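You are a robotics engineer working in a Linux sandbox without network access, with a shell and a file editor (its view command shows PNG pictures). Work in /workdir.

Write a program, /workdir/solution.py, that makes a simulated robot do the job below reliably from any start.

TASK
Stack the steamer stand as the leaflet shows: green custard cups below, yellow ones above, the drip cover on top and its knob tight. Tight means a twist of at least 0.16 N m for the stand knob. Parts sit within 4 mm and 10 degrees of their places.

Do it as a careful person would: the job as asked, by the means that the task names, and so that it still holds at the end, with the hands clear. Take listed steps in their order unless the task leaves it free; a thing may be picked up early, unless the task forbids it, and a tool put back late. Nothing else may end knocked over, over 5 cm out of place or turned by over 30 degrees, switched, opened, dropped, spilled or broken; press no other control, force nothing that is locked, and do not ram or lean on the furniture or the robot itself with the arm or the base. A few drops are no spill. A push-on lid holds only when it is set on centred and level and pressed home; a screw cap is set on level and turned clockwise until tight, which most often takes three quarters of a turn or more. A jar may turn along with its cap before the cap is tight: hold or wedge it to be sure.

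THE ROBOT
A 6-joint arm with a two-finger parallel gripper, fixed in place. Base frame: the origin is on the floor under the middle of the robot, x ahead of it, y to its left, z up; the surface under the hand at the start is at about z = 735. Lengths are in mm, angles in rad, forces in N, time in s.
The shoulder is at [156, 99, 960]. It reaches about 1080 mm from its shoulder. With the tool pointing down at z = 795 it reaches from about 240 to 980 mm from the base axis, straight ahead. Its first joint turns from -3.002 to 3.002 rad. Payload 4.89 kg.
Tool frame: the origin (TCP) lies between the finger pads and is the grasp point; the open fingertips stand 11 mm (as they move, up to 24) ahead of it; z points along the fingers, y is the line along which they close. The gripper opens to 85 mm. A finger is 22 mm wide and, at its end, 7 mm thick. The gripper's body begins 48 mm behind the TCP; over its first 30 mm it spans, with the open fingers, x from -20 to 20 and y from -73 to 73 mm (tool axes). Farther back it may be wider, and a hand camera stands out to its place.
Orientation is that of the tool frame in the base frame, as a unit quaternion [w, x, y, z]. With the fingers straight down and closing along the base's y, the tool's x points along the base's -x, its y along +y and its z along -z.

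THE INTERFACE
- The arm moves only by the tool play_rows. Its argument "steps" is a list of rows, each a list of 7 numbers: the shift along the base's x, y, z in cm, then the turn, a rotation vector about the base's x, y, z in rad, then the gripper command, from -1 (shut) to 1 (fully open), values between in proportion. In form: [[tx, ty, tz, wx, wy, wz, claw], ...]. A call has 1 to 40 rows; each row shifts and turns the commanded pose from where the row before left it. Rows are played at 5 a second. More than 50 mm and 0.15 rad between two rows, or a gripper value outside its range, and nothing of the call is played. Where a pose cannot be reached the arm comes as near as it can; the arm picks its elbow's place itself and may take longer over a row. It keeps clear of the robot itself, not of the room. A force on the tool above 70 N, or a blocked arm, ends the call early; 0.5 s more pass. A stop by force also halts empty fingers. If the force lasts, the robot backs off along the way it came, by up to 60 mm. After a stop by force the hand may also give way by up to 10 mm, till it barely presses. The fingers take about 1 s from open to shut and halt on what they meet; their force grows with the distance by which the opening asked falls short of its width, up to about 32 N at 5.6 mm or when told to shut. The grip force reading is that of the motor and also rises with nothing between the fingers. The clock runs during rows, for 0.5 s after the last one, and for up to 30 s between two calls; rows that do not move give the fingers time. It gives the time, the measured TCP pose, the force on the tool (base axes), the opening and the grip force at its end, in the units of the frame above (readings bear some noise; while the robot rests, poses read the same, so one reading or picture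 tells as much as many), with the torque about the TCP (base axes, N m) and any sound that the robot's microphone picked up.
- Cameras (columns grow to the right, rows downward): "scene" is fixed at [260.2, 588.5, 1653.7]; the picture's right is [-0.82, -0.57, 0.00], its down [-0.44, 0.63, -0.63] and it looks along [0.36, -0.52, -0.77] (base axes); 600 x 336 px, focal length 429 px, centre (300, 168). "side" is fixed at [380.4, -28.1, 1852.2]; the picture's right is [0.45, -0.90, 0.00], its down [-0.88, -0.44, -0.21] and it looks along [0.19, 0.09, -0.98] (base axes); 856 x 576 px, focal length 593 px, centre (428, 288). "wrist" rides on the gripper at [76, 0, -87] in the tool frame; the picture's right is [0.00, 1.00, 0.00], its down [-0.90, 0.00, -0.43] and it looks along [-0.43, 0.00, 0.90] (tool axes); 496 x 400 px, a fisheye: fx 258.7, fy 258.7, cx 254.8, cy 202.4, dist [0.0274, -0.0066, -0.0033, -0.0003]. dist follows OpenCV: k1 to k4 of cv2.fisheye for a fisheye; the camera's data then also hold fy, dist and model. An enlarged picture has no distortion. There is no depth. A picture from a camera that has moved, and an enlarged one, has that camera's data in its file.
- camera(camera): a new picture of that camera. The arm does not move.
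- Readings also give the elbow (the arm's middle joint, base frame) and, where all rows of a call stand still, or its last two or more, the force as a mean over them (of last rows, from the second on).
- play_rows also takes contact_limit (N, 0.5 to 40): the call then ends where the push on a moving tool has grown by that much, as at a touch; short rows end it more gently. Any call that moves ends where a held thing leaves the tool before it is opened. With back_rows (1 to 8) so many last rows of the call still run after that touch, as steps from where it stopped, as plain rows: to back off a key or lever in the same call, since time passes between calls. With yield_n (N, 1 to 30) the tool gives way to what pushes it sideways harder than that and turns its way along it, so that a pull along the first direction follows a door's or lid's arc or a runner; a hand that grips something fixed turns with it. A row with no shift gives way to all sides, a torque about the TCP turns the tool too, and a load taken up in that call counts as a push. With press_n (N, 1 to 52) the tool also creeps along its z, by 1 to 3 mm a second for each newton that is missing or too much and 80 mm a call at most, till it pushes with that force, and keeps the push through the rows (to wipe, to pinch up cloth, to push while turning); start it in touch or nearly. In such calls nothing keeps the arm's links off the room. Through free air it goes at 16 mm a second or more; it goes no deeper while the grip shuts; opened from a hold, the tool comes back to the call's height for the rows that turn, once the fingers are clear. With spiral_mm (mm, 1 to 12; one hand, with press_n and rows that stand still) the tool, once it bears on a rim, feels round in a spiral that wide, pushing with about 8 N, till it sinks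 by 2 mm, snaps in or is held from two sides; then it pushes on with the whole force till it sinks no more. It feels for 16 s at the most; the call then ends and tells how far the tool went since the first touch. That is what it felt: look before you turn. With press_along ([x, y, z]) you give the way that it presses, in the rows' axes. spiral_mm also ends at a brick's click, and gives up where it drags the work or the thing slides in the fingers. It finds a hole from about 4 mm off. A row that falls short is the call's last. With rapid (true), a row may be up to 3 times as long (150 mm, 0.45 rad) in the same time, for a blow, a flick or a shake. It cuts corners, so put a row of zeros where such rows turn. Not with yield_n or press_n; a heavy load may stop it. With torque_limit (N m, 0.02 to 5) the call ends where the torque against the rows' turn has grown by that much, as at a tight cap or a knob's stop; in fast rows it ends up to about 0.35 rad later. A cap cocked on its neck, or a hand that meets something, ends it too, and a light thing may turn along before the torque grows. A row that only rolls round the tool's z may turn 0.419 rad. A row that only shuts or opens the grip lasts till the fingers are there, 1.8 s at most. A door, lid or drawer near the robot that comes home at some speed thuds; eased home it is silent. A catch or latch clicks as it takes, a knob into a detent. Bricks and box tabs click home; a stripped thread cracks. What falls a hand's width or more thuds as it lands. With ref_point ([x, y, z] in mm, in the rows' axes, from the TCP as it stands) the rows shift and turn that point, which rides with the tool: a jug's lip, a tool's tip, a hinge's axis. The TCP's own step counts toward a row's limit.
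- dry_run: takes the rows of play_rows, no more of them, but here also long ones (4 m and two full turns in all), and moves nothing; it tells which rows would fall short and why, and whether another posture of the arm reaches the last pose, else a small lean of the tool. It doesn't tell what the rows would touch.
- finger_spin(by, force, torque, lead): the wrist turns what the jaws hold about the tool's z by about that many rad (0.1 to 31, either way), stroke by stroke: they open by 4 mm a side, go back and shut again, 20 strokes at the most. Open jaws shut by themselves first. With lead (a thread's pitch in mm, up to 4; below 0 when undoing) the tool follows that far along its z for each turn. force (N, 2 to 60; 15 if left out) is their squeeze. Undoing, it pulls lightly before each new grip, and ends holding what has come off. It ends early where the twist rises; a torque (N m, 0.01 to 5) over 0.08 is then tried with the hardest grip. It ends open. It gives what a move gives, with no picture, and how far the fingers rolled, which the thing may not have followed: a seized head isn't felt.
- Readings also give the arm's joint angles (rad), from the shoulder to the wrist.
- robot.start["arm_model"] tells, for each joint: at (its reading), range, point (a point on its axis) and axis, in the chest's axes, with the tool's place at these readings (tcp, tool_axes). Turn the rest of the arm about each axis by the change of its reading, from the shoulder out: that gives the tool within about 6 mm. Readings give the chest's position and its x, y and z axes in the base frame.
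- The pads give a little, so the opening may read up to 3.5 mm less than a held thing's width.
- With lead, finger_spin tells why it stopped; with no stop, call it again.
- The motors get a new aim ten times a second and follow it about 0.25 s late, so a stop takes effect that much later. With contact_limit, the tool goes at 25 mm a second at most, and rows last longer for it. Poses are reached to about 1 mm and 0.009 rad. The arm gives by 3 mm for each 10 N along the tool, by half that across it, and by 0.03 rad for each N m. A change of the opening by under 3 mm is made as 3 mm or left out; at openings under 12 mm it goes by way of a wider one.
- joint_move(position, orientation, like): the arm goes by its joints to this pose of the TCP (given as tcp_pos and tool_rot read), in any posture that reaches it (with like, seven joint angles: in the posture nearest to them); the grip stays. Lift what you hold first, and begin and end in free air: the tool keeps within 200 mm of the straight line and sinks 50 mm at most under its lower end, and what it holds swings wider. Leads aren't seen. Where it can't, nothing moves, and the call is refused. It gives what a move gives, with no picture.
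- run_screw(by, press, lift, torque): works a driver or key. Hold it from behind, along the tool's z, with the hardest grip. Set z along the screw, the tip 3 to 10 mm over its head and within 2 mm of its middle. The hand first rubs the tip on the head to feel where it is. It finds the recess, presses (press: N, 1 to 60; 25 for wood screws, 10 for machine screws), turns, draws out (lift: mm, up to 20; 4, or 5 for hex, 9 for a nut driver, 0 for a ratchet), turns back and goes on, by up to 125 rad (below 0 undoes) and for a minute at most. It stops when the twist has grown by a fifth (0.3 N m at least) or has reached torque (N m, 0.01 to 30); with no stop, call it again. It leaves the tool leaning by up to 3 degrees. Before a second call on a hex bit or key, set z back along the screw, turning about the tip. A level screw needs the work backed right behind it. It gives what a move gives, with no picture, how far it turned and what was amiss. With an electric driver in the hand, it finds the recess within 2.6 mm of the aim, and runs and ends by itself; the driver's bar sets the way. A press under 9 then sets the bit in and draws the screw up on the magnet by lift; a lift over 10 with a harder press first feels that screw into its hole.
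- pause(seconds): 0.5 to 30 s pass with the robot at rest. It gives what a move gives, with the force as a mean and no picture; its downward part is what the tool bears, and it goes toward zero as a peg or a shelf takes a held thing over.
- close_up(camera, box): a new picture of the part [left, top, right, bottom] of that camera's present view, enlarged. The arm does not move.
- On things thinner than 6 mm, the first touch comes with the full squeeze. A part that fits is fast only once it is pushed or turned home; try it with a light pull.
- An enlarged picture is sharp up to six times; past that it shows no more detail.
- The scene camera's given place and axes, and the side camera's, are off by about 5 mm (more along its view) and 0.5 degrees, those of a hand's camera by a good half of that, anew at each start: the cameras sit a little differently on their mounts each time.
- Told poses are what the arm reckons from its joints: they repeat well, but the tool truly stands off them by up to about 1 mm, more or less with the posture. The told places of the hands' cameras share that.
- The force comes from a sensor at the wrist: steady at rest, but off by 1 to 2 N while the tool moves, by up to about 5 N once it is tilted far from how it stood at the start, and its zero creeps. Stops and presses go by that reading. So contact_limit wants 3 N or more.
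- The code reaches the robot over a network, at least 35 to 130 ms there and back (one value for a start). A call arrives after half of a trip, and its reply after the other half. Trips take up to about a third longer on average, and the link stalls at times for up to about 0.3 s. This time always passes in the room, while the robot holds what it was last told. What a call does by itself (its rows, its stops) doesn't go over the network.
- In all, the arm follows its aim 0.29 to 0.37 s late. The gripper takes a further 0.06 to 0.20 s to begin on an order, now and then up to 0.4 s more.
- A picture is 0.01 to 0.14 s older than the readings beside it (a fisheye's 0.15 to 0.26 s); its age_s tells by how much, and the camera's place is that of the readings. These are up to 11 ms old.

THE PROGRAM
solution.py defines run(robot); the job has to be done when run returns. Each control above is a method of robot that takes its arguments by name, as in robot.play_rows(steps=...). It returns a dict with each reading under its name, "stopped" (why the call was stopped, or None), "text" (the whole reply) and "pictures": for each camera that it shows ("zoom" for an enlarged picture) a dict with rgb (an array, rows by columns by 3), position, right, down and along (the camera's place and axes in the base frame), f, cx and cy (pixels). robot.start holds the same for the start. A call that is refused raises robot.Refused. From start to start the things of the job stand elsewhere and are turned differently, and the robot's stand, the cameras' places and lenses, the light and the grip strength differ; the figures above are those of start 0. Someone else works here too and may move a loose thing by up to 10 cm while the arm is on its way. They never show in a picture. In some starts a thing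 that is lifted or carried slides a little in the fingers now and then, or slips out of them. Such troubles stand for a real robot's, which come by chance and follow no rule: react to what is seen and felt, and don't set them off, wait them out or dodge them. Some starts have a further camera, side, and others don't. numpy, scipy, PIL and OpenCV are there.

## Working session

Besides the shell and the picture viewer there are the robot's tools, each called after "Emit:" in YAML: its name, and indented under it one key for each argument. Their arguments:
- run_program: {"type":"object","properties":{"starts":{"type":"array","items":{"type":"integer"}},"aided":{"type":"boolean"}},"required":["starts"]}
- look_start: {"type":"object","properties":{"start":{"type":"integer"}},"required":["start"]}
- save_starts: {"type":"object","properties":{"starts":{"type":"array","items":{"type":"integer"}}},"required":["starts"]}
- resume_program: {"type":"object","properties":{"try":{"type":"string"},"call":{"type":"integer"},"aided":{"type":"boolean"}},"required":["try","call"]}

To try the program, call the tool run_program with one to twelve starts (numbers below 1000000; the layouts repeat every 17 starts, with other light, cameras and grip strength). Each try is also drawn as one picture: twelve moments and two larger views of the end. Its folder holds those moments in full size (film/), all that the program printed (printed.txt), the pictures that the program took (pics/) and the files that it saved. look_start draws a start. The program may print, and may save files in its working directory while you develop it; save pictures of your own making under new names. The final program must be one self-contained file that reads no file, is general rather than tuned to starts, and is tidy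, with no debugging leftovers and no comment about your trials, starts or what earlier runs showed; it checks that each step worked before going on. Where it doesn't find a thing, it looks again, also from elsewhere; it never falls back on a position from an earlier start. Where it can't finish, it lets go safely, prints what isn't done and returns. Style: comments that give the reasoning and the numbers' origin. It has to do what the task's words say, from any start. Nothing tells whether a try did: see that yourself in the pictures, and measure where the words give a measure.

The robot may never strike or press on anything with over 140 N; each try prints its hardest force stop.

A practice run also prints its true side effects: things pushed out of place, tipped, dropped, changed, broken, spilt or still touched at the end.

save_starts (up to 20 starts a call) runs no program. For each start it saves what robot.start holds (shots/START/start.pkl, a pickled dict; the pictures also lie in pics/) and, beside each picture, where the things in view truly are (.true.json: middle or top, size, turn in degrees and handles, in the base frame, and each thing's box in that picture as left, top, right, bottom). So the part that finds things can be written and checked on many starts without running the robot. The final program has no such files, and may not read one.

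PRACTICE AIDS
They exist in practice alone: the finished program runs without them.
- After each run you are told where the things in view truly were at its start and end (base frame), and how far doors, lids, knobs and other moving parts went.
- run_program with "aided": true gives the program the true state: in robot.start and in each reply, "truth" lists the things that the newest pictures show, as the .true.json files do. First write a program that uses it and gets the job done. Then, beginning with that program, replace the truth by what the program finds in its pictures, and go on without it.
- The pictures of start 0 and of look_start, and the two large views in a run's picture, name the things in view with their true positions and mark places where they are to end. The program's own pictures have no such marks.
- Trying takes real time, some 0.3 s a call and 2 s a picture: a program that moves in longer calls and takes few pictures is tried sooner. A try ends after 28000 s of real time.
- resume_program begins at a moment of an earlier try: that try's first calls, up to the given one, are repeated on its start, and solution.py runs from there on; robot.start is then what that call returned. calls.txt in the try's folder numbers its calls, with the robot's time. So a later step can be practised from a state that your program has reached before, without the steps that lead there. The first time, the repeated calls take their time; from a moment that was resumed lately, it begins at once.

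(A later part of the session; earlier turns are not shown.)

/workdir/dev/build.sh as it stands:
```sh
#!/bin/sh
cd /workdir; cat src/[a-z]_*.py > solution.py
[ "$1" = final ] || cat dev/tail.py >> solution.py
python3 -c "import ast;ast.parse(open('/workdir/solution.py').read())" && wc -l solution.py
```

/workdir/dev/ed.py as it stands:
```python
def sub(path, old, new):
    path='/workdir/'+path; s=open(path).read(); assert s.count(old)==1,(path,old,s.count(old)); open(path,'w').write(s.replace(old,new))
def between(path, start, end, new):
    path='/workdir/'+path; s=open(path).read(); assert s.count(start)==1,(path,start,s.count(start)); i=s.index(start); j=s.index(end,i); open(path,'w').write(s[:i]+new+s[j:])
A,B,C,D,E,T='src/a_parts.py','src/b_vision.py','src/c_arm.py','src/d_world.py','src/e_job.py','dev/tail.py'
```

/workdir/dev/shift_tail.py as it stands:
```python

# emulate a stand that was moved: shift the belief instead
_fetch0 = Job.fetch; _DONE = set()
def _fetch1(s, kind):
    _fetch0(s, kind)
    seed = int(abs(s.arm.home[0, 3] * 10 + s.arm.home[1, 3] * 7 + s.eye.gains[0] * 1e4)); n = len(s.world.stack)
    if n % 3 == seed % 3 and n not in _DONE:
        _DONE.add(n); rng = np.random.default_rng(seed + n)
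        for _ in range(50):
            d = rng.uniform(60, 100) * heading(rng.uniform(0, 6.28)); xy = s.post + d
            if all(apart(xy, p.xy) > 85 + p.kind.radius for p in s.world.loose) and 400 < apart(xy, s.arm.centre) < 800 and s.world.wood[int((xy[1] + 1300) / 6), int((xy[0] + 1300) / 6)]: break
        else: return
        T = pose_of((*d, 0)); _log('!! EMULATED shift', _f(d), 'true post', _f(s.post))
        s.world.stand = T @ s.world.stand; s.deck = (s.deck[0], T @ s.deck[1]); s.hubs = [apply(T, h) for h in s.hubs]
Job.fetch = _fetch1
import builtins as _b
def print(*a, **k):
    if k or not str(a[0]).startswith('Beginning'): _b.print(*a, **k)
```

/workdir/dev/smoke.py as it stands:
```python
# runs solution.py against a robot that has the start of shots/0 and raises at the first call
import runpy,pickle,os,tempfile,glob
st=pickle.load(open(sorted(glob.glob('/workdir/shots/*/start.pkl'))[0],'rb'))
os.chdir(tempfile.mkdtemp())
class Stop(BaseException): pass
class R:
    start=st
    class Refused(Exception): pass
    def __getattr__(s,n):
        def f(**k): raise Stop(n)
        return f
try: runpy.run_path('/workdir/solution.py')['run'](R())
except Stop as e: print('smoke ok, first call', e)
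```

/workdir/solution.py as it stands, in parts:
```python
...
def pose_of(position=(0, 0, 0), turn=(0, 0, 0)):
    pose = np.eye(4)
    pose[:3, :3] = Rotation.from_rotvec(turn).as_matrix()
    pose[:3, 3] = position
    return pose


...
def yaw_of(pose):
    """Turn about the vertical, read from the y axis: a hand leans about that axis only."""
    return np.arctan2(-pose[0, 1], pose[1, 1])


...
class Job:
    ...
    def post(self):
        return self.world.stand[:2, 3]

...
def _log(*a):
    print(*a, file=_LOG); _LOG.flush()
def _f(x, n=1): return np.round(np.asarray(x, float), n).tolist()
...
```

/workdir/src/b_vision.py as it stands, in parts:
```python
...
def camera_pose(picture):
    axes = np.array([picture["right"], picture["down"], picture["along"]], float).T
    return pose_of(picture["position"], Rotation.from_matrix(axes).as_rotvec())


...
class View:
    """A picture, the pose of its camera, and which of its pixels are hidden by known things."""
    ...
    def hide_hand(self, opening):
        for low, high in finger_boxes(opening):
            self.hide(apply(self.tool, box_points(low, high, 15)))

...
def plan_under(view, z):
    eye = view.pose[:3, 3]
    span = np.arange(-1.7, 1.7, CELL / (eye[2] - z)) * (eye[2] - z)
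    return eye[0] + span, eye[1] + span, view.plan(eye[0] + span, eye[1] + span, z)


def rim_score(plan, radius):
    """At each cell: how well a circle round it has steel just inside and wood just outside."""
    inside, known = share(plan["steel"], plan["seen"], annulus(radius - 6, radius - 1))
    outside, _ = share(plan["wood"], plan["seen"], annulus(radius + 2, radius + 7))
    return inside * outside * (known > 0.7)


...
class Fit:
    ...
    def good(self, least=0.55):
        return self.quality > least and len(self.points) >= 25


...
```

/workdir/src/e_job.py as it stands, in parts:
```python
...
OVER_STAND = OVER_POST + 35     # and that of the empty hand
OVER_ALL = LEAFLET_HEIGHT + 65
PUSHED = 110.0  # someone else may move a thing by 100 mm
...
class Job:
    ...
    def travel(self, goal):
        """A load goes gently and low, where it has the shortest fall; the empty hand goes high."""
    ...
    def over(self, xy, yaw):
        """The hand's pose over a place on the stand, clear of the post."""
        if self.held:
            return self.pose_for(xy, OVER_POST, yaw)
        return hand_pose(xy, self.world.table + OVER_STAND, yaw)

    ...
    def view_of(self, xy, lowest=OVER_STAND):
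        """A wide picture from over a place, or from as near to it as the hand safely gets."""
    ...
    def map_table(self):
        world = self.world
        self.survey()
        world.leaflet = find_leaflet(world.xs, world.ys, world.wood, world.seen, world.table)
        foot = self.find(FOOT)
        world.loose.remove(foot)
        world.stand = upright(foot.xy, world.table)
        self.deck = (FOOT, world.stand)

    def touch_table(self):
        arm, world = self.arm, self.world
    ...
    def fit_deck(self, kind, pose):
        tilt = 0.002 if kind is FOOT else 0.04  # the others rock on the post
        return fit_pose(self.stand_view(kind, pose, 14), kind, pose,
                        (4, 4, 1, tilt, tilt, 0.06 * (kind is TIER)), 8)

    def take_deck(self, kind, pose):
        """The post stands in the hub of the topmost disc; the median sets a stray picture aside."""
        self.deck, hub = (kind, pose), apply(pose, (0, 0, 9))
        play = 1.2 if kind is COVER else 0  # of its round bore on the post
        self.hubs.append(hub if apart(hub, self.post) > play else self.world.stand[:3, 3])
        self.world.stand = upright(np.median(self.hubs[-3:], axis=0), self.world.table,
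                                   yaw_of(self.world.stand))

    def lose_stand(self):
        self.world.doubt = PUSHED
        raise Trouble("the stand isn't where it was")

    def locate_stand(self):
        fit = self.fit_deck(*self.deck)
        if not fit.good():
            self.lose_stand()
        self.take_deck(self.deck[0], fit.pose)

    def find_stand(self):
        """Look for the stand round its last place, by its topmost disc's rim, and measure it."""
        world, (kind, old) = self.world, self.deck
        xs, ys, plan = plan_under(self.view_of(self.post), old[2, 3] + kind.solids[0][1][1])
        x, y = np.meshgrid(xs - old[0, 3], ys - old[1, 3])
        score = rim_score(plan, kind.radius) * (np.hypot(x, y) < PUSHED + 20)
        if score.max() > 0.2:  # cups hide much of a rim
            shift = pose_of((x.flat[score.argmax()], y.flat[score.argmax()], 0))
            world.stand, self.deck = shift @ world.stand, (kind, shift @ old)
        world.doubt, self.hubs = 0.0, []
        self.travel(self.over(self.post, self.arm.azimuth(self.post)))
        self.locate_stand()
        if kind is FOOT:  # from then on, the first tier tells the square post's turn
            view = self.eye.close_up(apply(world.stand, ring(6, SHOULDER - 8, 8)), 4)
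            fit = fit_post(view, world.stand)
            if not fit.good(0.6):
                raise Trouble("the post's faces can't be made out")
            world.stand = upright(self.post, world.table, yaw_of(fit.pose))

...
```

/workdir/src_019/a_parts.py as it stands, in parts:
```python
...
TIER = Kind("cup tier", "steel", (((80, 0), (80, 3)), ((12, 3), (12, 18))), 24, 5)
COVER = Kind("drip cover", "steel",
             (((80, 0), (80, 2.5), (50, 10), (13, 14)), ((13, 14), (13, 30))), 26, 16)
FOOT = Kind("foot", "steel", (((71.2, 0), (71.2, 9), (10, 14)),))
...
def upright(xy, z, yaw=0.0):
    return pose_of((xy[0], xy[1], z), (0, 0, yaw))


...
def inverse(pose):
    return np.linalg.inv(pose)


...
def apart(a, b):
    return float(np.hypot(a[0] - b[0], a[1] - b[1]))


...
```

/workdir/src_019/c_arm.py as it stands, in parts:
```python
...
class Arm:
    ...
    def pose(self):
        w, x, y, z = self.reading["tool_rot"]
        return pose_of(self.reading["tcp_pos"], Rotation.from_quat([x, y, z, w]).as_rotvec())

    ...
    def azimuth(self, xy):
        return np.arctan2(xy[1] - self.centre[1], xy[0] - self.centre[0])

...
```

Emit:
run_program:
  starts: [111,4,6,13,14]

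```text
start 111: the program ran to its end; ended at 1076 s after 562 calls; force stops 0; side effects: none; picture: runs/023_start111/film.png
truly, at the start (base frame, mm): steamer stand foot middle [556.0, 570.0, 810.0], turned -48.0 degrees; short spacer middle [615.0, 359.0, 745.0], turned -10.0 degrees; cup tier middle [313.0, 618.0, 744.0], turned -45.0 degrees; green custard cup middle [338.0, 793.0, 750.0], turned -96.0 degrees; green custard cup middle [269.0, 406.0, 750.0], turned -179.0 degrees; green custard cup middle [578.0, 293.0, 750.0], turned -5.0 degrees; green custard cup middle [728.0, 279.0, 750.0], turned 119.0 degrees; long spacer middle [721.0, 174.0, 750.0], turned 30.0 degrees; cup tier middle [463.0, 725.0, 744.0], turned -45.0 degrees; yellow custard cup middle [237.0, 774.0, 750.0], turned -43.0 degrees; yellow custard cup middle [389.0, 885.0, 750.0], turned -179.0 degrees; yellow custard cup middle [413.0, 480.0, 750.0], turned 54.0 degrees; yellow custard cup middle [645.0, 207.0, 750.0], turned 173.0 degrees; short spacer middle [387.0, 396.0, 745.0], turned 158.0 degrees; drip cover middle [718.0, 475.0, 750.0], turned -48.0 degrees; stand knob middle [466.0, 335.0, 749.0], turned -173.0 degrees
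truly, at the end (base frame, mm): steamer stand foot middle [556.0, 570.0, 810.0], turned -48.0 degrees; short spacer middle [557.0, 571.0, 759.0], turned -1.0 degrees; cup tier middle [556.0, 570.0, 778.0], turned -48.0 degrees; green custard cup middle [559.0, 621.0, 773.0], turned 97.0 degrees; green custard cup middle [553.0, 519.0, 773.0], turned -150.0 degrees; green custard cup middle [606.0, 567.0, 773.0], turned 144.0 degrees; green custard cup middle [506.0, 573.0, 773.0], turned 94.0 degrees; long spacer middle [556.0, 570.0, 802.0], turned 63.0 degrees; cup tier middle [556.0, 570.0, 826.0], turned -48.0 degrees; yellow custard cup middle [553.0, 519.0, 821.0], turned -36.0 degrees; yellow custard cup middle [558.0, 620.0, 821.0], turned 16.0 degrees; yellow custard cup middle [605.0, 567.0, 821.0], turned 179.0 degrees; yellow custard cup middle [506.0, 573.0, 821.0], turned 151.0 degrees; short spacer middle [557.0, 571.0, 845.0], turned 159.0 degrees; drip cover middle [556.0, 571.0, 859.0], turned -37.0 degrees; stand knob middle [556.0, 570.0, 889.0], turned -52.0 degrees
The stand is stacked and its knob is tight.

start 4: the program ran to its end; ended at 548 s after 281 calls; force stops 0; side effects: none; picture: runs/023_start4/film.png
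truly, at the start (base frame, mm): steamer stand foot middle [571.0, 655.0, 810.0], turned -50.0 degrees; short spacer middle [369.0, 519.0, 745.0], turned 18.0 degrees; cup tier middle [270.0, 606.0, 744.0], turned -46.0 degrees; green custard cup middle [300.0, 835.0, 750.0], turned -42.0 degrees; green custard cup middle [322.0, 462.0, 750.0], turned 67.0 degrees; green custard cup middle [669.0, 201.0, 750.0], turned 142.0 degrees; green custard cup middle [470.0, 222.0, 750.0], turned -129.0 degrees; long spacer middle [490.0, 286.0, 750.0], turned 140.0 degrees; cup tier middle [400.0, 750.0, 744.0], turned -44.0 degrees; yellow custard cup middle [223.0, 796.0, 750.0], turned -108.0 degrees; yellow custard cup middle [348.0, 962.0, 750.0], turned 34.0 degrees; yellow custard cup middle [464.0, 482.0, 750.0], turned -16.0 degrees; yellow custard cup middle [877.0, 465.0, 750.0], turned 106.0 degrees; short spacer middle [509.0, 348.0, 745.0], turned 112.0 degrees; drip cover middle [696.0, 518.0, 750.0], turned 126.0 degrees; stand knob middle [448.0, 401.0, 749.0], turned 19.0 degrees
truly, at the end (base frame, mm): steamer stand foot middle [571.0, 655.0, 810.0], turned -50.0 degrees; short spacer middle [572.0, 656.0, 759.0], turned -13.0 degrees; cup tier middle [571.0, 655.0, 778.0], turned -50.0 degrees; green custard cup middle [566.0, 605.0, 773.0], turned -32.0 degrees; green custard cup middle [575.0, 704.0, 773.0], turned -86.0 degrees; green custard cup middle [521.0, 660.0, 773.0], turned 120.0 degrees; green custard cup middle [621.0, 652.0, 773.0], turned 22.0 degrees; long spacer middle [572.0, 656.0, 802.0], turned 155.0 degrees; cup tier middle [176.0, 512.0, 744.0], turned -38.0 degrees; yellow custard cup middle [223.0, 796.0, 750.0], turned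 -108.0 degrees; yellow custard cup middle [348.0, 962.0, 750.0], turned 34.0 degrees; yellow custard cup middle [464.0, 482.0, 750.0], turned -16.0 degrees; yellow custard cup middle [877.0, 465.0, 750.0], turned 106.0 degrees; short spacer middle [509.0, 348.0, 745.0], turned 112.0 degrees; drip cover middle [696.0, 518.0, 750.0], turned 126.0 degrees; stand knob middle [448.0, 401.0, 749.0], turned 19.0 degrees
Gave up, as the stand isn't where it was. Not done: setting the cup tier, setting the yellow cup, setting the yellow cup, setting the yellow cup, setting the yellow cup, setting the short spacer, setting the drip cover, setting the knob, tightening the knob.

start 6: the program ran to its end; ended at 979 s after 500 calls; force stops 0; side effects: none; picture: runs/023_start6/film.png
truly, at the start (base frame, mm): steamer stand foot middle [630.0, -100.0, 810.0], turned -90.0 degrees; short spacer middle [391.0, -226.0, 745.0], turned 65.0 degrees; cup tier middle [534.0, 80.0, 744.0], turned -93.0 degrees; green custard cup middle [479.0, 237.0, 750.0], turned 21.0 degrees; green custard cup middle [770.0, -101.0, 750.0], turned 147.0 degrees; green custard cup middle [719.0, -519.0, 750.0], turned -113.0 degrees; green custard cup middle [736.0, -434.0, 750.0], turned -122.0 degrees; long spacer middle [645.0, -425.0, 750.0], turned 29.0 degrees; cup tier middle [736.0, 104.0, 744.0], turned -74.0 degrees; yellow custard cup middle [410.0, -95.0, 750.0], turned 17.0 degrees; yellow custard cup middle [515.0, -130.0, 750.0], turned 75.0 degrees; yellow custard cup middle [644.0, -507.0, 750.0], turned -172.0 degrees; yellow custard cup middle [477.0, -249.0, 750.0], turned -46.0 degrees; short spacer middle [547.0, -481.0, 745.0], turned -20.0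 degrees; drip cover middle [677.0, -276.0, 750.0], turned -91.0 degrees; stand knob middle [398.0, -332.0, 749.0], turned 14.0 degrees
truly, at the end (base frame, mm): steamer stand foot middle [630.0, -100.0, 810.0], turned -90.0 degrees; short spacer middle [631.0, -100.0, 759.0], turned 87.0 degrees; cup tier middle [630.0, -100.0, 778.0], turned -90.0 degrees; green custard cup middle [666.0, -65.0, 773.0], turned -139.0 degrees; green custard cup middle [666.0, -136.0, 773.0], turned -72.0 degrees; green custard cup middle [594.0, -136.0, 773.0], turned -34.0 degrees; green custard cup middle [594.0, -64.0, 773.0], turned -137.0 degrees; long spacer middle [630.0, -100.0, 802.0], turned 57.0 degrees; cup tier middle [630.0, -100.0, 826.0], turned -90.0 degrees; yellow custard cup middle [595.0, -64.0, 821.0], turned -2.0 degrees; yellow custard cup middle [666.0, -136.0, 821.0], turned -160.0 degrees; yellow custard cup middle [595.0, -135.0, 821.0], turned -88.0 degrees; yellow custard cup middle [666.0, -64.0, 821.0], turned -144.0 degrees; short spacer middle [631.0, -100.0, 845.0], turned 15.0 degrees; drip cover middle [630.0, -100.0, 859.0], turned -78.0 degrees; stand knob middle [630.0, -100.0, 889.0], turned 163.0 degrees
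The stand is stacked and its knob is tight.

start 13: the program ran to its end; ended at 1174 s after 609 calls; force stops 0; side effects: none; picture: runs/023_start13/film.png
truly, at the start (base frame, mm): steamer stand foot middle [440.0, -405.0, 810.0], turned 106.0 degrees; short spacer middle [659.0, -724.0, 745.0], turned 141.0 degrees; cup tier middle [500.0, -207.0, 744.0], turned -93.0 degrees; green custard cup middle [743.0, -127.0, 750.0], turned -155.0 degrees; green custard cup middle [819.0, 34.0, 750.0], turned -9.0 degrees; green custard cup middle [556.0, -771.0, 750.0], turned 133.0 degrees; green custard cup middle [500.0, -575.0, 750.0], turned 108.0 degrees; long spacer middle [620.0, -373.0, 750.0], turned 130.0 degrees; cup tier middle [765.0, -299.0, 744.0], turned 96.0 degrees; yellow custard cup middle [652.0, 45.0, 750.0], turned 171.0 degrees; yellow custard cup middle [516.0, -51.0, 750.0], turned 7.0 degrees; yellow custard cup middle [799.0, -562.0, 750.0], turned 6.0 degrees; yellow custard cup middle [751.0, -471.0, 750.0], turned 76.0 degrees; short spacer middle [349.0, -720.0, 745.0], turned 106.0 degrees; drip cover middle [666.0, -602.0, 750.0], turned 86.0 degrees; stand knob middle [532.0, -683.0, 749.0], turned -93.0 degrees
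truly, at the end (base frame, mm): steamer stand foot middle [440.0, -405.0, 810.0], turned 106.0 degrees; short spacer middle [441.0, -405.0, 845.0], turned 141.0 degrees; cup tier middle [440.0, -405.0, 826.0], turned -75.0 degrees; green custard cup middle [418.0, -451.0, 773.0], turned -80.0 degrees; green custard cup middle [460.0, -360.0, 773.0], turned -130.0 degrees; green custard cup middle [394.0, -384.0, 773.0], turned 163.0 degrees; green custard cup middle [485.0, -427.0, 773.0], turned -45.0 degrees; long spacer middle [440.0, -405.0, 802.0], turned 119.0 degrees; cup tier middle [440.0, -405.0, 778.0], turned 110.0 degrees; yellow custard cup middle [465.0, -362.0, 821.0], turned 48.0 degrees; yellow custard cup middle [415.0, -448.0, 821.0], turned 84.0 degrees; yellow custard cup middle [397.0, -379.0, 821.0], turned 9.0 degrees; yellow custard cup middle [483.0, -430.0, 821.0], turned -148.0 degrees; short spacer middle [440.0, -406.0, 759.0], turned 120.0 degrees; drip cover middle [440.0, -405.0, 859.0], turned 82.0 degrees; stand knob middle [440.0, -405.0, 889.0], turned 26.0 degrees
The stand is stacked and its knob is tight.

start 14: the program ran to its end; ended at 1100 s after 556 calls; force stops 0; side effects: none; picture: runs/023_start14/film.png
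truly, at the start (base frame, mm): steamer stand foot middle [489.0, 364.0, 810.0], turned -133.0 degrees; short spacer middle [524.0, 77.0, 745.0], turned 136.0 degrees; cup tier middle [368.0, 490.0, 744.0], turned -46.0 degrees; green custard cup middle [250.0, 641.0, 750.0], turned -48.0 degrees; green custard cup middle [373.0, 248.0, 750.0], turned -91.0 degrees; green custard cup middle [880.0, 188.0, 750.0], turned -133.0 degrees; green custard cup middle [416.0, 167.0, 750.0], turned 95.0 degrees; long spacer middle [610.0, 511.0, 750.0], turned -149.0 degrees; cup tier middle [470.0, 651.0, 744.0], turned -50.0 degrees; yellow custard cup middle [183.0, 576.0, 750.0], turned 25.0 degrees; yellow custard cup middle [433.0, 853.0, 750.0], turned 127.0 degrees; yellow custard cup middle [541.0, 198.0, 750.0], turned 173.0 degrees; yellow custard cup middle [653.0, 234.0, 750.0], turned 101.0 degrees; short spacer middle [575.0, 464.0, 745.0], turned 135.0 degrees; drip cover middle [715.0, 395.0, 750.0], turned -52.0 degrees; stand knob middle [776.0, 154.0, 749.0], turned -40.0 degrees
truly, at the end (base frame, mm): steamer stand foot middle [489.0, 364.0, 810.0], turned -133.0 degrees; short spacer middle [489.0, 365.0, 845.0], turned 171.0 degrees; cup tier middle [489.0, 364.0, 778.0], turned -43.0 degrees; green custard cup middle [488.0, 414.0, 773.0], turned 150.0 degrees; green custard cup middle [439.0, 363.0, 773.0], turned -119.0 degrees; green custard cup middle [490.0, 314.0, 773.0], turned -59.0 degrees; green custard cup middle [539.0, 366.0, 773.0], turned -98.0 degrees; long spacer middle [489.0, 364.0, 802.0], turned -156.0 degrees; cup tier middle [489.0, 364.0, 826.0], turned -44.0 degrees; yellow custard cup middle [488.0, 415.0, 821.0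], turned -139.0 degrees; yellow custard cup middle [491.0, 314.0, 821.0], turned 149.0 degrees; yellow custard cup middle [439.0, 363.0, 821.0], turned 155.0 degrees; yellow custard cup middle [538.0, 366.0, 821.0], turned -98.0 degrees; short spacer middle [489.0, 364.0, 759.0], turned 132.0 degrees; drip cover middle [489.0, 365.0, 859.0], turned -45.0 degrees; stand knob middle [489.0, 364.0, 889.0], turned 81.0 degrees
The stand is stacked and its knob is tight.
```

```bash
cd /workdir && for s in 111 6 13 14; do echo "-- $s: $(grep -c EMULATED runs/023_start$s/log.txt) shifts, $(grep -c 'TROUBLE in lose_stand' runs/023_start$s/log.txt) lose; other: $(grep '^!! TROUBLE' runs/023_start$s/log.txt | grep -v lose_stand | cut -c14-60 | tr '\n' ';')"; done; n=$(grep -n EMULATED runs/023_start4/log.txt | tail -1 | cut -d: -f1); sed -n "$n,+42p" runs/023_start4/log.txt | grep -v play_rows | cut -c1-150
```

```text
-- 111: 5 shifts, 7 lose; other:  measure the cup tier isn't as it was seen;
-- 6: 4 shifts, 4 lose; other: 
-- 13: 5 shifts, 5 lose; other:  measure the long spacer isn't as it was seen; travel a move fell short (stopped in row 12: t;
-- 14: 5 shifts, 6 lose; other: 
!! EMULATED shift [-49.8, -69.4] true post [570.8, 655.7]
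> thread 82.0
> hover_over_post 82.0 0.9
> glance_at_stand
    = travel [752.37, 1.14, 934.62, 0.56, 0.0]
  #247 close_up {'camera': 'wrist', 'box': [21, 0, 199, 178]}
    fit fit_deck cup tier q=0.06 n=8 [517.3, 585.8, 769.1] yaw 39.9 tilt 6.2 d_tool [0.7, 3.6, -0.1] [1.4, -6.0, 0.8] 
> lose_stand
!! TROUBLE in lose_stand the stand isn't where it was
> set_aside -0.0
    = travel [524.84, 1.35, 818.95, 0.2, -0.0]
> let_go
> find_stand
> view_of [521.0, 586.3]
    = travel [715.91, 0.9, 940.31, 0.2, 0.0]
  #254 camera {'camera': 'wrist'}
    = travel [782.39, 0.74, 940.31, 0.17, 0.0]
> locate_stand
  #256 close_up {'camera': 'wrist', 'box': [157, 61, 341, 245]}
    fit fit_deck cup tier q=0.04 n=8 [638.1, 531.0, 768.9] yaw 48.5 tilt 0.2 d_tool [-2.7, 0.1, 0.1] [-0.2, 0.3, -7.9] 
> lose_stand
!! TROUBLE in lose_stand the stand isn't where it was
> find_stand
> view_of [636.2, 529.2]
    = travel [752.39, 0.74, 940.31, 0.2, 0.0]
  #258 camera {'camera': 'wrist'}
    = travel [815.9, 0.69, 940.31, 0.16, 0.0]
> locate_stand
  #260 close_up {'camera': 'wrist', 'box': [158, 62, 342, 246]}
    fit fit_deck cup tier q=0.12 n=22 [690.0, 522.2, 768.4] yaw 40.0 tilt 10.2 d_tool [-2.5, 5.4, 0.5] [-7.1, 7.5, 0.1] 
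> lose_stand
!! TROUBLE in lose_stand the stand isn't where it was
> find_stand
```

```bash
cd /workdir && cat > dev/fs.py <<'EOF'
# score of find_stand on the saved wide pictures that it took
import sys,pickle,glob,re
exec(open('src/a_parts.py').read()+open('src/b_vision.py').read())
def cases():
    for d in sorted(glob.glob('runs/023_*')):
        L=open(d+'/log.txt').read().split('\n'); st=-1; true=None
        for i,l in enumerate(L):
            if l.startswith('== STEP'): st=int(l.split()[2])
            if 'EMULATED' in l:
                true=eval(l.split('true post')[1]); dd=eval(l.split('shift')[1].split('true')[0])
                j=next(k for k in range(i,len(L)) if L[k].startswith('> find_stand'))
                n=next(int(m.group(1)) for k in range(j,len(L)) for m in [re.match(r'  #(\d+) camera',L[k])] if m)
                yield d,st,n,np.array(true),np.array(true)+dd
def load(d,n):
    P=pickle.load(open('%s/p%03d.pkl'%(d,n),'rb')); told=camera_pose(P['pic'])
    v=View(P['pic'],told@P['mount'],P['gains'],told@inverse(P['told'])); v.hide_hand(P['opening']); return v
if __name__=='__main__':
  ims=[]
  for d,st,n,true,old in cases():
    kind,z=(FOOT,0) if st<2 else (TIER,34) if st<8 else (TIER,82) if st<14 else (COVER,109)
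    v=load(d,n); xs,ys,plan=plan_under(v,735+z+kind.solids[0][1][1]); x,y=np.meshgrid(xs,ys)
    s=rim_score(plan,kind.radius)*(np.hypot(x-old[0],y-old[1])<130); near=np.hypot(x-true[0],y-true[1])<8; far=np.hypot(x-true[0],y-true[1])>14
    print(d[-8:],st,n,'true %.2f other %.2f'%(s[near].max(),s[far].max()))
    if s[near].max()<s[far].max()+0.05: ims.append(v.rgb[...,::-1].astype(np.uint8))
  cv2.imwrite('v/m.png',np.hstack(ims[:3]))
EOF
python3 dev/fs.py
```

```text
start111 1 76 true 0.93 other 0.36
start111 4 166 true 0.77 other 0.31
start111 7 264 true 0.77 other 0.26
start111 10 368 true 0.00 other 0.30
start111 13 460 true 0.00 other 0.35
_start13 1 76 true 1.00 other 0.35
_start13 4 182 true 0.85 other 0.30
_start13 7 281 true 0.85 other 0.25
_start13 10 403 true 0.89 other 0.32
_start13 13 508 true 0.61 other 0.35
_start14 2 96 true 0.94 other 0.36
_start14 5 186 true 0.79 other 0.27
_start14 8 274 true 0.88 other 0.38
_start14 11 381 true 0.40 other 0.44
_start14 14 472 true 0.99 other 0.37
3_start4 1 76 true 0.99 other 0.37
3_start4 4 165 true 0.61 other 0.29
3_start4 7 254 true 0.00 other 0.27
3_start6 3 117 true 0.88 other 0.32
3_start6 6 206 true 0.84 other 0.26
3_start6 9 293 true 0.64 other 0.29
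3_start6 12 383 true 0.61 other 0.25
```

View /workdir/v/m.png

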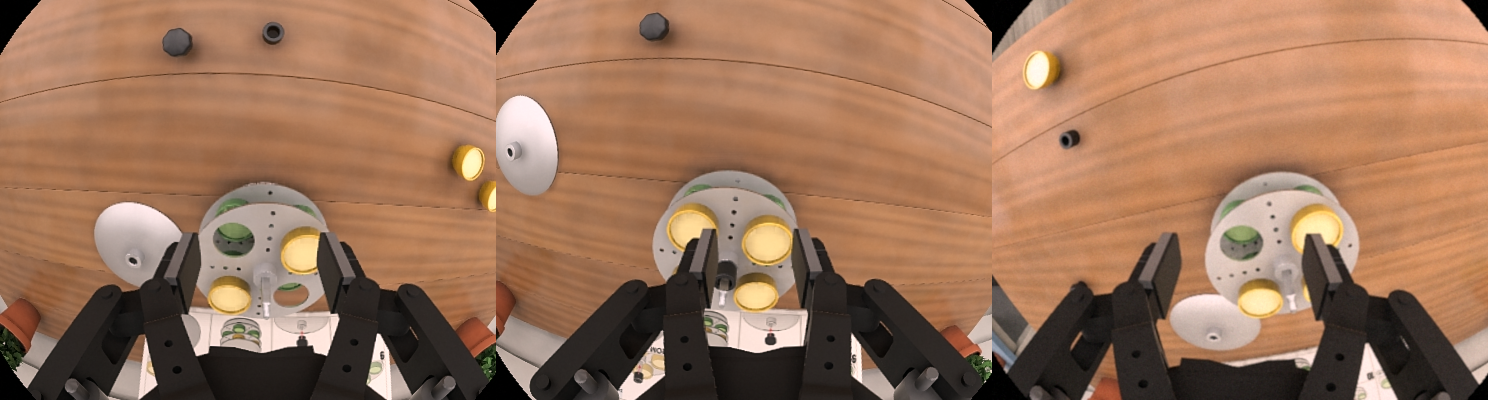

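```bash
cd /workdir && cat > /tmp/fs2.py <<'EOF'
exec(open('dev/fs.py').read().split("if __name__")[0])
for d,st,n,true,old in cases():
    L=open(d+'/log.txt').read().split('\n'); i=next(k for k,l in enumerate(L) if l.startswith('  #%d camera'%n))
    j=next((k for k in range(i,len(L)) if L[k].startswith('> view_of') and L[k].endswith('340.0')),None)
    if j is None: continue
    n=next(int(m.group(1)) for k in range(j,len(L)) for m in [re.match(r'  #(\d+) camera',L[k])] if m)
    kind,z=(FOOT,0) if st<2 else (TIER,34) if st<8 else (TIER,82) if st<14 else (COVER,109)
    v=load(d,n); xs,ys,plan=plan_under(v,735+z+kind.solids[0][1][1]); x,y=np.meshgrid(xs,ys)
    s=rim_score(plan,kind.radius)*(np.hypot(x-old[0],y-old[1])<130); D=np.hypot(x-true[0],y-true[1])
    print(d[-8:],st,n,'true %.2f other %.2f'%(s[D<8].max(),s[D>14].max()),'err %.1f'%D.flat[s.argmax()],'from nadir %.0f'%apart(true,v.pose[:2,3]))
EOF
python3 /tmp/fs2.py
```

```text
start111 1 83 true 0.96 other 0.37 err 3.4 from nadir 224
start111 4 172 true 0.90 other 0.28 err 1.7 from nadir 124
start111 7 270 true 0.70 other 0.26 err 2.1 from nadir 226
start111 10 378 true 0.82 other 0.33 err 3.1 from nadir 128
start111 13 470 true 0.73 other 0.27 err 2.6 from nadir 128
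_start13 1 83 true 0.97 other 0.36 err 1.6 from nadir 213
_start13 4 188 true 0.91 other 0.30 err 0.2 from nadir 213
_start13 7 287 true 0.55 other 0.23 err 2.7 from nadir 217
_start13 10 409 true 0.66 other 0.46 err 1.6 from nadir 174
_start13 13 514 true 0.39 other 0.48 err 12.5 from nadir 194
_start14 2 102 true 0.99 other 0.34 err 2.3 from nadir 106
_start14 5 192 true 0.81 other 0.28 err 1.7 from nadir 129
_start14 8 280 true 0.74 other 0.46 err 0.2 from nadir 194
_start14 11 391 true 0.73 other 0.28 err 2.4 from nadir 118
_start14 14 478 true 0.51 other 0.48 err 11.0 from nadir 152
3_start4 1 83 true 0.96 other 0.35 err 0.8 from nadir 236
3_start4 4 171 true 0.90 other 0.28 err 1.1 from nadir 142
3_start6 3 123 true 0.88 other 0.33 err 1.3 from nadir 81
3_start6 6 212 true 0.84 other 0.28 err 1.1 from nadir 148
3_start6 9 299 true 0.54 other 0.46 err 10.1 from nadir 187
3_start6 12 389 true 0.41 other 0.30 err 7.1 from nadir 168
```

```bash
cd /workdir && cat > /tmp/e.py <<'EOF'
exec(open('dev/ed.py').read())
between(E,'    def locate_stand(self):','''        if kind is FOOT:  # from then on''','''    def locate_stand(self, afresh=False):
        fit = self.fit_deck(*self.deck)
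        if not fit.good():
            self.lose_stand()
        if afresh:
            self.hubs = []
        self.take_deck(self.deck[0], fit.pose)

    def find_stand(self):
        """Look for the stand by its topmost disc's rim, round the place where it was last
        measured: from high up, where the fingers hide little, then from close by."""
        world, kind, last = self.world, self.deck[0], self.hubs[-1]
        for place, height in ((last, OVER_ALL), (None, OVER_STAND)):
            view = self.view_of((self.post if place is None else place)[:2], height)
            xs, ys, plan = plan_under(view, self.deck[1][2, 3] + kind.solids[0][1][1])
            x, y = np.meshgrid(xs, ys)
            score = rim_score(plan, kind.radius) * (np.hypot(x - last[0], y - last[1]) < PUSHED + 20)
            if score.max() > 0.3:  # cups hide much of a rim
                xy = np.array([x.flat[score.argmax()], y.flat[score.argmax()]])
                shift = upright(xy - self.post, 0)
                world.stand, self.deck = shift @ world.stand, (kind, shift @ self.deck[1])
        world.doubt = 0.0
        self.travel(self.over(self.post, self.arm.azimuth(self.post)))
        self.locate_stand(afresh=True)
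''')
sub(E,'''        world, kind, last = self.world, self.deck[0], self.hubs[-1]
        for place, height in ((last, OVER_ALL), (None, OVER_STAND)):
            view = self.view_of((self.post if place is None else place)[:2], height)
            xs, ys, plan = plan_under(view, self.deck[1][2, 3] + kind.solids[0][1][1])
            x, y = np.meshgrid(xs, ys)
            score = rim_score(plan, kind.radius) * (np.hypot(x - last[0], y - last[1]) < PUSHED + 20)
            if score.max() > 0.3:  # cups hide much of a rim
                xy = np.array([x.flat[score.argmax()], y.flat[score.argmax()]])
                shift = upright(xy - self.post, 0)
                world.stand, self.deck = shift @ world.stand, (kind, shift @ self.deck[1])
        world.doubt = 0.0
''','''        world, (kind, old) = self.world, self.deck
        xy = last = self.hubs[-1][:2]
        for height in (OVER_ALL, OVER_STAND):
            xs, ys, plan = plan_under(self.view_of(xy, height), old[2, 3] + kind.solids[0][1][1])
            x, y = np.meshgrid(xs - last[0], ys - last[1])
            score = rim_score(plan, kind.radius) * (np.hypot(x, y) < PUSHED + 20)
            if score.max() > 0.3:  # cups hide much of a rim
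                xy = last + (x.flat[score.argmax()], y.flat[score.argmax()])
        shift = upright(xy - self.post, 0)
        world.stand, self.deck, world.doubt = shift @ world.stand, (kind, shift @ old), 0.0
''')
sub(E,'''        self.deck = (FOOT, world.stand)

''','''        self.deck, self.hubs = (FOOT, world.stand), [world.stand[:3, 3]]

''')
EOF
python3 /tmp/e.py; awk 'length>100' src/*.py; sed -n '/def take_deck/,/def glance_at_stand/p' src/e_job.py
```

```text
    def take_deck(self, kind, pose):
        """The post stands in the hub of the topmost disc; the median sets a stray picture aside."""
        self.deck, hub = (kind, pose), apply(pose, (0, 0, 9))
        play = 1.2 if kind is COVER else 0  # of its round bore on the post
        self.hubs.append(hub if apart(hub, self.post) > play else self.world.stand[:3, 3])
        self.world.stand = upright(np.median(self.hubs[-3:], axis=0), self.world.table,
                                   yaw_of(self.world.stand))

    def lose_stand(self):
        self.world.doubt = PUSHED
        raise Trouble("the stand isn't where it was")

    def locate_stand(self, afresh=False):
        fit = self.fit_deck(*self.deck)
        if not fit.good():
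            self.lose_stand()
        if afresh:
            self.hubs = []
        self.take_deck(self.deck[0], fit.pose)

    def find_stand(self):
        """Look for the stand by its topmost disc's rim, round the place where it was last
        measured: from high up, where the fingers hide little, then from close by."""
        world, (kind, old) = self.world, self.deck
        xy = last = self.hubs[-1][:2]
        for height in (OVER_ALL, OVER_STAND):
            xs, ys, plan = plan_under(self.view_of(xy, height), old[2, 3] + kind.solids[0][1][1])
            x, y = np.meshgrid(xs - last[0], ys - last[1])
            score = rim_score(plan, kind.radius) * (np.hypot(x, y) < PUSHED + 20)
            if score.max() > 0.3:  # cups hide much of a rim
                xy = last + (x.flat[score.argmax()], y.flat[score.argmax()])
        shift = upright(xy - self.post, 0)
        world.stand, self.deck, world.doubt = shift @ world.stand, (kind, shift @ old), 0.0
        self.travel(self.over(self.post, self.arm.azimuth(self.post)))
        self.locate_stand(afresh=True)
        if kind is FOOT:  # from then on, the first tier tells the square post's turn
            view = self.eye.close_up(apply(world.stand, ring(6, SHOULDER - 8, 8)), 4)
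            fit = fit_post(view, world.stand)
            if not fit.good(0.6):
                raise Trouble("the post's faces can't be made out")
            world.stand = upright(self.post, world.table, yaw_of(fit.pose))

    def glance_at_stand(self):
```

```bash
cd /workdir && python3 - <<'EOF'
exec(open('dev/ed.py').read())
sub(E,"        if kind is FOOT:  # from then on, the first tier tells the square post's turn\n","        if kind is FOOT:  # the round foot doesn't show how the square post is turned\n")
import json,glob
for s,l in ((100,15),(105,3)):
    t=json.load(open(glob.glob('shots/%d/pics/*scene.true.json'%l)[0])); t=t if isinstance(t,list) else list(t.values())[0]
    print(s,[(x['centre'],x['yaw']) for x in t if 'foot' in x['name']])
EOF
grep -h '= fit_post' runs/019_start10[05]/log.txt; sh dev/build.sh; cat dev/shift_tail.py >> solution.py; python3 dev/smoke.py 2>&1 | tail -3
```

```text
    = fit_post ('q=0.81', [0.2, 0.2, 0.1], 'yaw -4.9', '')
    = fit_post ('q=0.71', [0.2, 0.1, 0.1], 'yaw 33.1', '')
1732 solution.py
smoke ok, first call play_rowsTraceback (most recent call last):
  File "<stdin>", line 6, in <module>
TypeError: 'float' object is not iterable
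```

```bash
cd /workdir && for l in 15 3; do python3 -c "
import json,glob,re
t=open(glob.glob('shots/$l/pics/*scene.true.json')[0]).read(); t=re.sub(r'\s+',' ',t); i=t.index('stand foot'); print(t[i:i+170])"; done; grep -c "round foot" src/e_job.py
```

```text
stand foot", "centre": [636.0, -3.0, 810.0], "size": [143.0, 143.0, 151.0], "yaw": -92.0, "tilt": 0, "foot_top_z": [735.0, 885.0], "box": [284, 157, 330, 210]}, {"name": 
stand foot", "centre": [549.0, 402.0, 810.0], "size": [143.0, 143.0, 151.0], "yaw": -46.0, "tilt": 0, "foot_top_z": [735.0, 885.0], "box": [282, 118, 325, 169]}, {"name":
1
```

```bash
cd /workdir && grep -m2 'fit_deck cup tier' runs/019_start105/log.txt | cut -c1-90; cat > /tmp/e.py <<'EOF'
exec(open('dev/ed.py').read())
between(E,'    def locate_stand(self, afresh=False):','''        if kind is FOOT:  # the round foot''','''    def locate_stand(self):
        fit = self.fit_deck(*self.deck)
        if not fit.good():
            self.lose_stand()
        self.take_deck(self.deck[0], fit.pose)

    def spot_stand(self):
        """The stand's rough place, by its topmost disc's rim: first from high up, where the
        fingers hide little, and then from close by."""
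        (kind, old), xy = self.deck, self.post
        for height in (OVER_ALL, OVER_STAND):
            xs, ys, plan = plan_under(self.view_of(xy, height), old[2, 3] + kind.solids[0][1][1])
            x, y = np.meshgrid(xs - self.post[0], ys - self.post[1])
            score = rim_score(plan, kind.radius) * (np.hypot(x, y) < PUSHED + 20)
            if score.max() > 0.3:  # cups hide much of a rim
                xy = self.post + (x.flat[score.argmax()], y.flat[score.argmax()])
        return xy

    def find_stand(self):
        """Measure the stand anew, as it may have been pushed and turned."""
        world, (kind, old), xy = self.world, self.deck, self.spot_stand()
        self.travel(self.over(xy, self.arm.azimuth(xy)))
        last, fits = world.stand, []
        for turn in np.arange(-5, 6) * 0.14 if kind is TIER else (0,):
            world.stand = upright(xy, world.table, yaw_of(last) + turn)
            fits.append(self.fit_deck(kind, world.stand @ inverse(last) @ old))
        fit = max(fits, key=lambda fit: fit.quality)
        if not fit.good():
            world.stand = last
            self.lose_stand()
        world.stand = upright(xy, world.table, yaw_of(last) + yaw_of(fit.pose) - yaw_of(old))
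        world.doubt, self.hubs = 0.0, []
        self.take_deck(kind, fit.pose)
''')
sub(E,'''        self.deck, self.hubs = (FOOT, world.stand), [world.stand[:3, 3]]
''','''        self.deck = (FOOT, world.stand)
''')
sub('dev/shift_tail.py','''T = pose_of((*d, 0)); _log('!! EMULATED shift', _f(d), 'true post', _f(s.post))''','''a = rng.uniform(-.45, .45); T = upright(s.post + d, 0, a) @ upright(-s.post, 0); _log('!! EMULATED turn %.0f shift' % np.degrees(a), _f(d), 'true post', _f(s.post))''')
EOF
python3 /tmp/e.py; awk 'length>100' src/*.py; sh dev/build.sh; cat dev/shift_tail.py >> solution.py; python3 dev/smoke.py 2>&1 | tail -3
```

```text
    fit fit_deck cup tier q=0.81 n=263 [615.5, 438.6, 769.0] yaw 31.9 tilt 0.1 d_tool [-0.
    fit fit_deck cup tier q=0.95 n=189 [615.6, 438.4, 769.1] yaw 31.8 tilt 0.2 d_tool [0.2
1742 solution.py
smoke ok, first call play_rows
```

Emit:
run_program:
  starts: [4,111,14,9]

```text
start 4: the program ran to its end; ended at 1316 s after 686 calls; force stops 0; side effects: none; picture: runs/024_start4/film.png
truly, at the start (base frame, mm): steamer stand foot middle [571.0, 655.0, 810.0], turned -50.0 degrees; short spacer middle [369.0, 519.0, 745.0], turned 18.0 degrees; cup tier middle [270.0, 606.0, 744.0], turned -46.0 degrees; green custard cup middle [300.0, 835.0, 750.0], turned -42.0 degrees; green custard cup middle [322.0, 462.0, 750.0], turned 67.0 degrees; green custard cup middle [669.0, 201.0, 750.0], turned 142.0 degrees; green custard cup middle [470.0, 222.0, 750.0], turned -129.0 degrees; long spacer middle [490.0, 286.0, 750.0], turned 140.0 degrees; cup tier middle [400.0, 750.0, 744.0], turned -44.0 degrees; yellow custard cup middle [223.0, 796.0, 750.0], turned -108.0 degrees; yellow custard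 cup middle [348.0, 962.0, 750.0], turned 34.0 degrees; yellow custard cup middle [464.0, 482.0, 750.0], turned -16.0 degrees; yellow custard cup middle [877.0, 465.0, 750.0], turned 106.0 degrees; short spacer middle [509.0, 348.0, 745.0], turned 112.0 degrees; drip cover middle [696.0, 518.0, 750.0], turned 126.0 degrees; stand knob middle [448.0, 401.0, 749.0], turned 19.0 degrees
truly, at the end (base frame, mm): steamer stand foot middle [571.0, 655.0, 810.0], turned -50.0 degrees; short spacer middle [571.0, 656.0, 759.0], turned 4.0 degrees; cup tier middle [571.0, 655.0, 778.0], turned -50.0 degrees; green custard cup middle [566.0, 605.0, 773.0], turned -34.0 degrees; green custard cup middle [575.0, 705.0, 773.0], turned -87.0 degrees; green custard cup middle [521.0, 660.0, 773.0], turned 118.0 degrees; green custard cup middle [621.0, 651.0, 773.0], turned -68.0 degrees; long spacer middle [572.0, 655.0, 802.0], turned 155.0 degrees; cup tier middle [571.0, 656.0, 826.0], turned -51.0 degrees; yellow custard cup middle [521.0, 660.0, 821.0], turned 166.0 degrees; yellow custard cup middle [567.0, 605.0, 821.0], turned 41.0 degrees; yellow custard cup middle [576.0, 705.0, 821.0], turned -161.0 degrees; yellow custard cup middle [621.0, 651.0, 821.0], turned 38.0 degrees; short spacer middle [571.0, 656.0, 845.0], turned 127.0 degrees; drip cover middle [571.0, 656.0, 859.0], turned 136.0 degrees; stand knob middle [571.0, 655.0, 889.0], turned 138.0 degrees
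The stand is stacked and its knob is tight.

start 111: the program ran to its end; ended at 1117 s after 595 calls; force stops 0; side effects: none; picture: runs/024_start111/film.png
truly, at the start (base frame, mm): steamer stand foot middle [556.0, 570.0, 810.0], turned -48.0 degrees; short spacer middle [615.0, 359.0, 745.0], turned -10.0 degrees; cup tier middle [313.0, 618.0, 744.0], turned -45.0 degrees; green custard cup middle [338.0, 793.0, 750.0], turned -96.0 degrees; green custard cup middle [269.0, 406.0, 750.0], turned -179.0 degrees; green custard cup middle [578.0, 293.0, 750.0], turned -5.0 degrees; green custard cup middle [728.0, 279.0, 750.0], turned 119.0 degrees; long spacer middle [721.0, 174.0, 750.0], turned 30.0 degrees; cup tier middle [463.0, 725.0, 744.0], turned -45.0 degrees; yellow custard cup middle [237.0, 774.0, 750.0], turned -43.0 degrees; yellow custard cup middle [389.0, 885.0, 750.0], turned -179.0 degrees; yellow custard cup middle [413.0, 480.0, 750.0], turned 54.0 degrees; yellow custard cup middle [645.0, 207.0, 750.0], turned 173.0 degrees; short spacer middle [387.0, 396.0, 745.0], turned 158.0 degrees; drip cover middle [718.0, 475.0, 750.0], turned -48.0 degrees; stand knob middle [466.0, 335.0, 749.0], turned -173.0 degrees
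truly, at the end (base frame, mm): steamer stand foot middle [556.0, 570.0, 810.0], turned -48.0 degrees; short spacer middle [557.0, 570.0, 759.0], turned -5.0 degrees; cup tier middle [556.0, 570.0, 778.0], turned -48.0 degrees; green custard cup middle [558.0, 619.0, 773.0], turned 97.0 degrees; green custard cup middle [554.0, 521.0, 773.0], turned -150.0 degrees; green custard cup middle [606.0, 568.0, 773.0], turned 145.0 degrees; green custard cup middle [506.0, 573.0, 773.0], turned 95.0 degrees; long spacer middle [557.0, 569.0, 802.0], turned 60.0 degrees; cup tier middle [556.0, 570.0, 826.0], turned -48.0 degrees; yellow custard cup middle [552.0, 521.0, 821.0], turned -35.0 degrees; yellow custard cup middle [558.0, 620.0, 821.0], turned 17.0 degrees; yellow custard cup middle [605.0, 567.0, 821.0], turned 179.0 degrees; yellow custard cup middle [505.0, 573.0, 821.0], turned 151.0 degrees; short spacer middle [556.0, 571.0, 845.0], turned 159.0 degrees; drip cover middle [556.0, 570.0, 859.0], turned -37.0 degrees; stand knob middle [556.0, 570.0, 889.0], turned -45.0 degrees
The stand is stacked and its knob is tight.

start 14: the program ran to its end; ended at 1198 s after 640 calls; force stops 0; side effects: none; picture: runs/024_start14/film.png
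truly, at the start (base frame, mm): steamer stand foot middle [489.0, 364.0, 810.0], turned -133.0 degrees; short spacer middle [524.0, 77.0, 745.0], turned 136.0 degrees; cup tier middle [368.0, 490.0, 744.0], turned -46.0 degrees; green custard cup middle [250.0, 641.0, 750.0], turned -48.0 degrees; green custard cup middle [373.0, 248.0, 750.0], turned -91.0 degrees; green custard cup middle [880.0, 188.0, 750.0], turned -133.0 degrees; green custard cup middle [416.0, 167.0, 750.0], turned 95.0 degrees; long spacer middle [610.0, 511.0, 750.0], turned -149.0 degrees; cup tier middle [470.0, 651.0, 744.0], turned -50.0 degrees; yellow custard cup middle [183.0, 576.0, 750.0], turned 25.0 degrees; yellow custard cup middle [433.0, 853.0, 750.0], turned 127.0 degrees; yellow custard cup middle [541.0, 198.0, 750.0], turned 173.0 degrees; yellow custard cup middle [653.0, 234.0, 750.0], turned 101.0 degrees; short spacer middle [575.0, 464.0, 745.0], turned 135.0 degrees; drip cover middle [715.0, 395.0, 750.0], turned -52.0 degrees; stand knob middle [776.0, 154.0, 749.0], turned -40.0 degrees
truly, at the end (base frame, mm): steamer stand foot middle [489.0, 364.0, 810.0], turned -133.0 degrees; short spacer middle [490.0, 364.0, 845.0], turned 54.0 degrees; cup tier middle [489.0, 364.0, 778.0], turned -43.0 degrees; green custard cup middle [487.0, 414.0, 773.0], turned 152.0 degrees; green custard cup middle [439.0, 363.0, 773.0], turned -118.0 degrees; green custard cup middle [491.0, 313.0, 773.0], turned -61.0 degrees; green custard cup middle [538.0, 366.0, 773.0], turned -97.0 degrees; long spacer middle [489.0, 365.0, 802.0], turned -156.0 degrees; cup tier middle [489.0, 364.0, 826.0], turned -43.0 degrees; yellow custard cup middle [487.0, 415.0, 821.0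], turned -139.0 degrees; yellow custard cup middle [492.0, 314.0, 821.0], turned 150.0 degrees; yellow custard cup middle [539.0, 367.0, 821.0], turned -137.0 degrees; yellow custard cup middle [439.0, 362.0, 821.0], turned -122.0 degrees; short spacer middle [489.0, 365.0, 759.0], turned 132.0 degrees; drip cover middle [489.0, 364.0, 859.0], turned -44.0 degrees; stand knob middle [188.0, 221.0, 750.0], turned 144.0 degrees
Gave up, as there is no place to look from. Not done: setting the knob, tightening the knob.

start 9: the program ran to its end; ended at 1230 s after 659 calls; force stops 0; side effects: none; picture: runs/024_start9/film.png
truly, at the start (base frame, mm): steamer stand foot middle [556.0, 570.0, 810.0], turned -48.0 degrees; short spacer middle [615.0, 359.0, 745.0], turned -10.0 degrees; cup tier middle [313.0, 618.0, 744.0], turned -45.0 degrees; green custard cup middle [338.0, 793.0, 750.0], turned -96.0 degrees; green custard cup middle [269.0, 406.0, 750.0], turned -179.0 degrees; green custard cup middle [578.0, 293.0, 750.0], turned -5.0 degrees; green custard cup middle [728.0, 279.0, 750.0], turned 119.0 degrees; long spacer middle [721.0, 174.0, 750.0], turned 30.0 degrees; cup tier middle [463.0, 725.0, 744.0], turned -45.0 degrees; yellow custard cup middle [237.0, 774.0, 750.0], turned -43.0 degrees; yellow custard cup middle [389.0, 885.0, 750.0], turned -179.0 degrees; yellow custard cup middle [413.0, 480.0, 750.0], turned 54.0 degrees; yellow custard cup middle [645.0, 207.0, 750.0], turned 173.0 degrees; short spacer middle [387.0, 396.0, 745.0], turned 158.0 degrees; drip cover middle [718.0, 475.0, 750.0], turned -48.0 degrees; stand knob middle [466.0, 335.0, 749.0], turned -173.0 degrees
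truly, at the end (base frame, mm): steamer stand foot middle [556.0, 570.0, 810.0], turned -48.0 degrees; short spacer middle [557.0, 570.0, 759.0], turned -1.0 degrees; cup tier middle [556.0, 570.0, 778.0], turned -48.0 degrees; green custard cup middle [553.0, 520.0, 773.0], turned -82.0 degrees; green custard cup middle [558.0, 620.0, 773.0], turned 84.0 degrees; green custard cup middle [606.0, 568.0, 773.0], turned 144.0 degrees; green custard cup middle [507.0, 573.0, 773.0], turned 94.0 degrees; long spacer middle [556.0, 570.0, 802.0], turned 62.0 degrees; cup tier middle [556.0, 570.0, 826.0], turned -48.0 degrees; yellow custard cup middle [558.0, 620.0, 821.0], turned 145.0 degrees; yellow custard cup middle [554.0, 520.0, 821.0], turned -164.0 degrees; yellow custard cup middle [606.0, 567.0, 821.0], turned 178.0 degrees; yellow custard cup middle [505.0, 573.0, 821.0], turned 151.0 degrees; short spacer middle [557.0, 570.0, 845.0], turned 159.0 degrees; drip cover middle [557.0, 570.0, 859.0], turned -28.0 degrees; stand knob middle [556.0, 570.0, 889.0], turned -45.0 degrees
The stand is stacked and its knob is tight.
```

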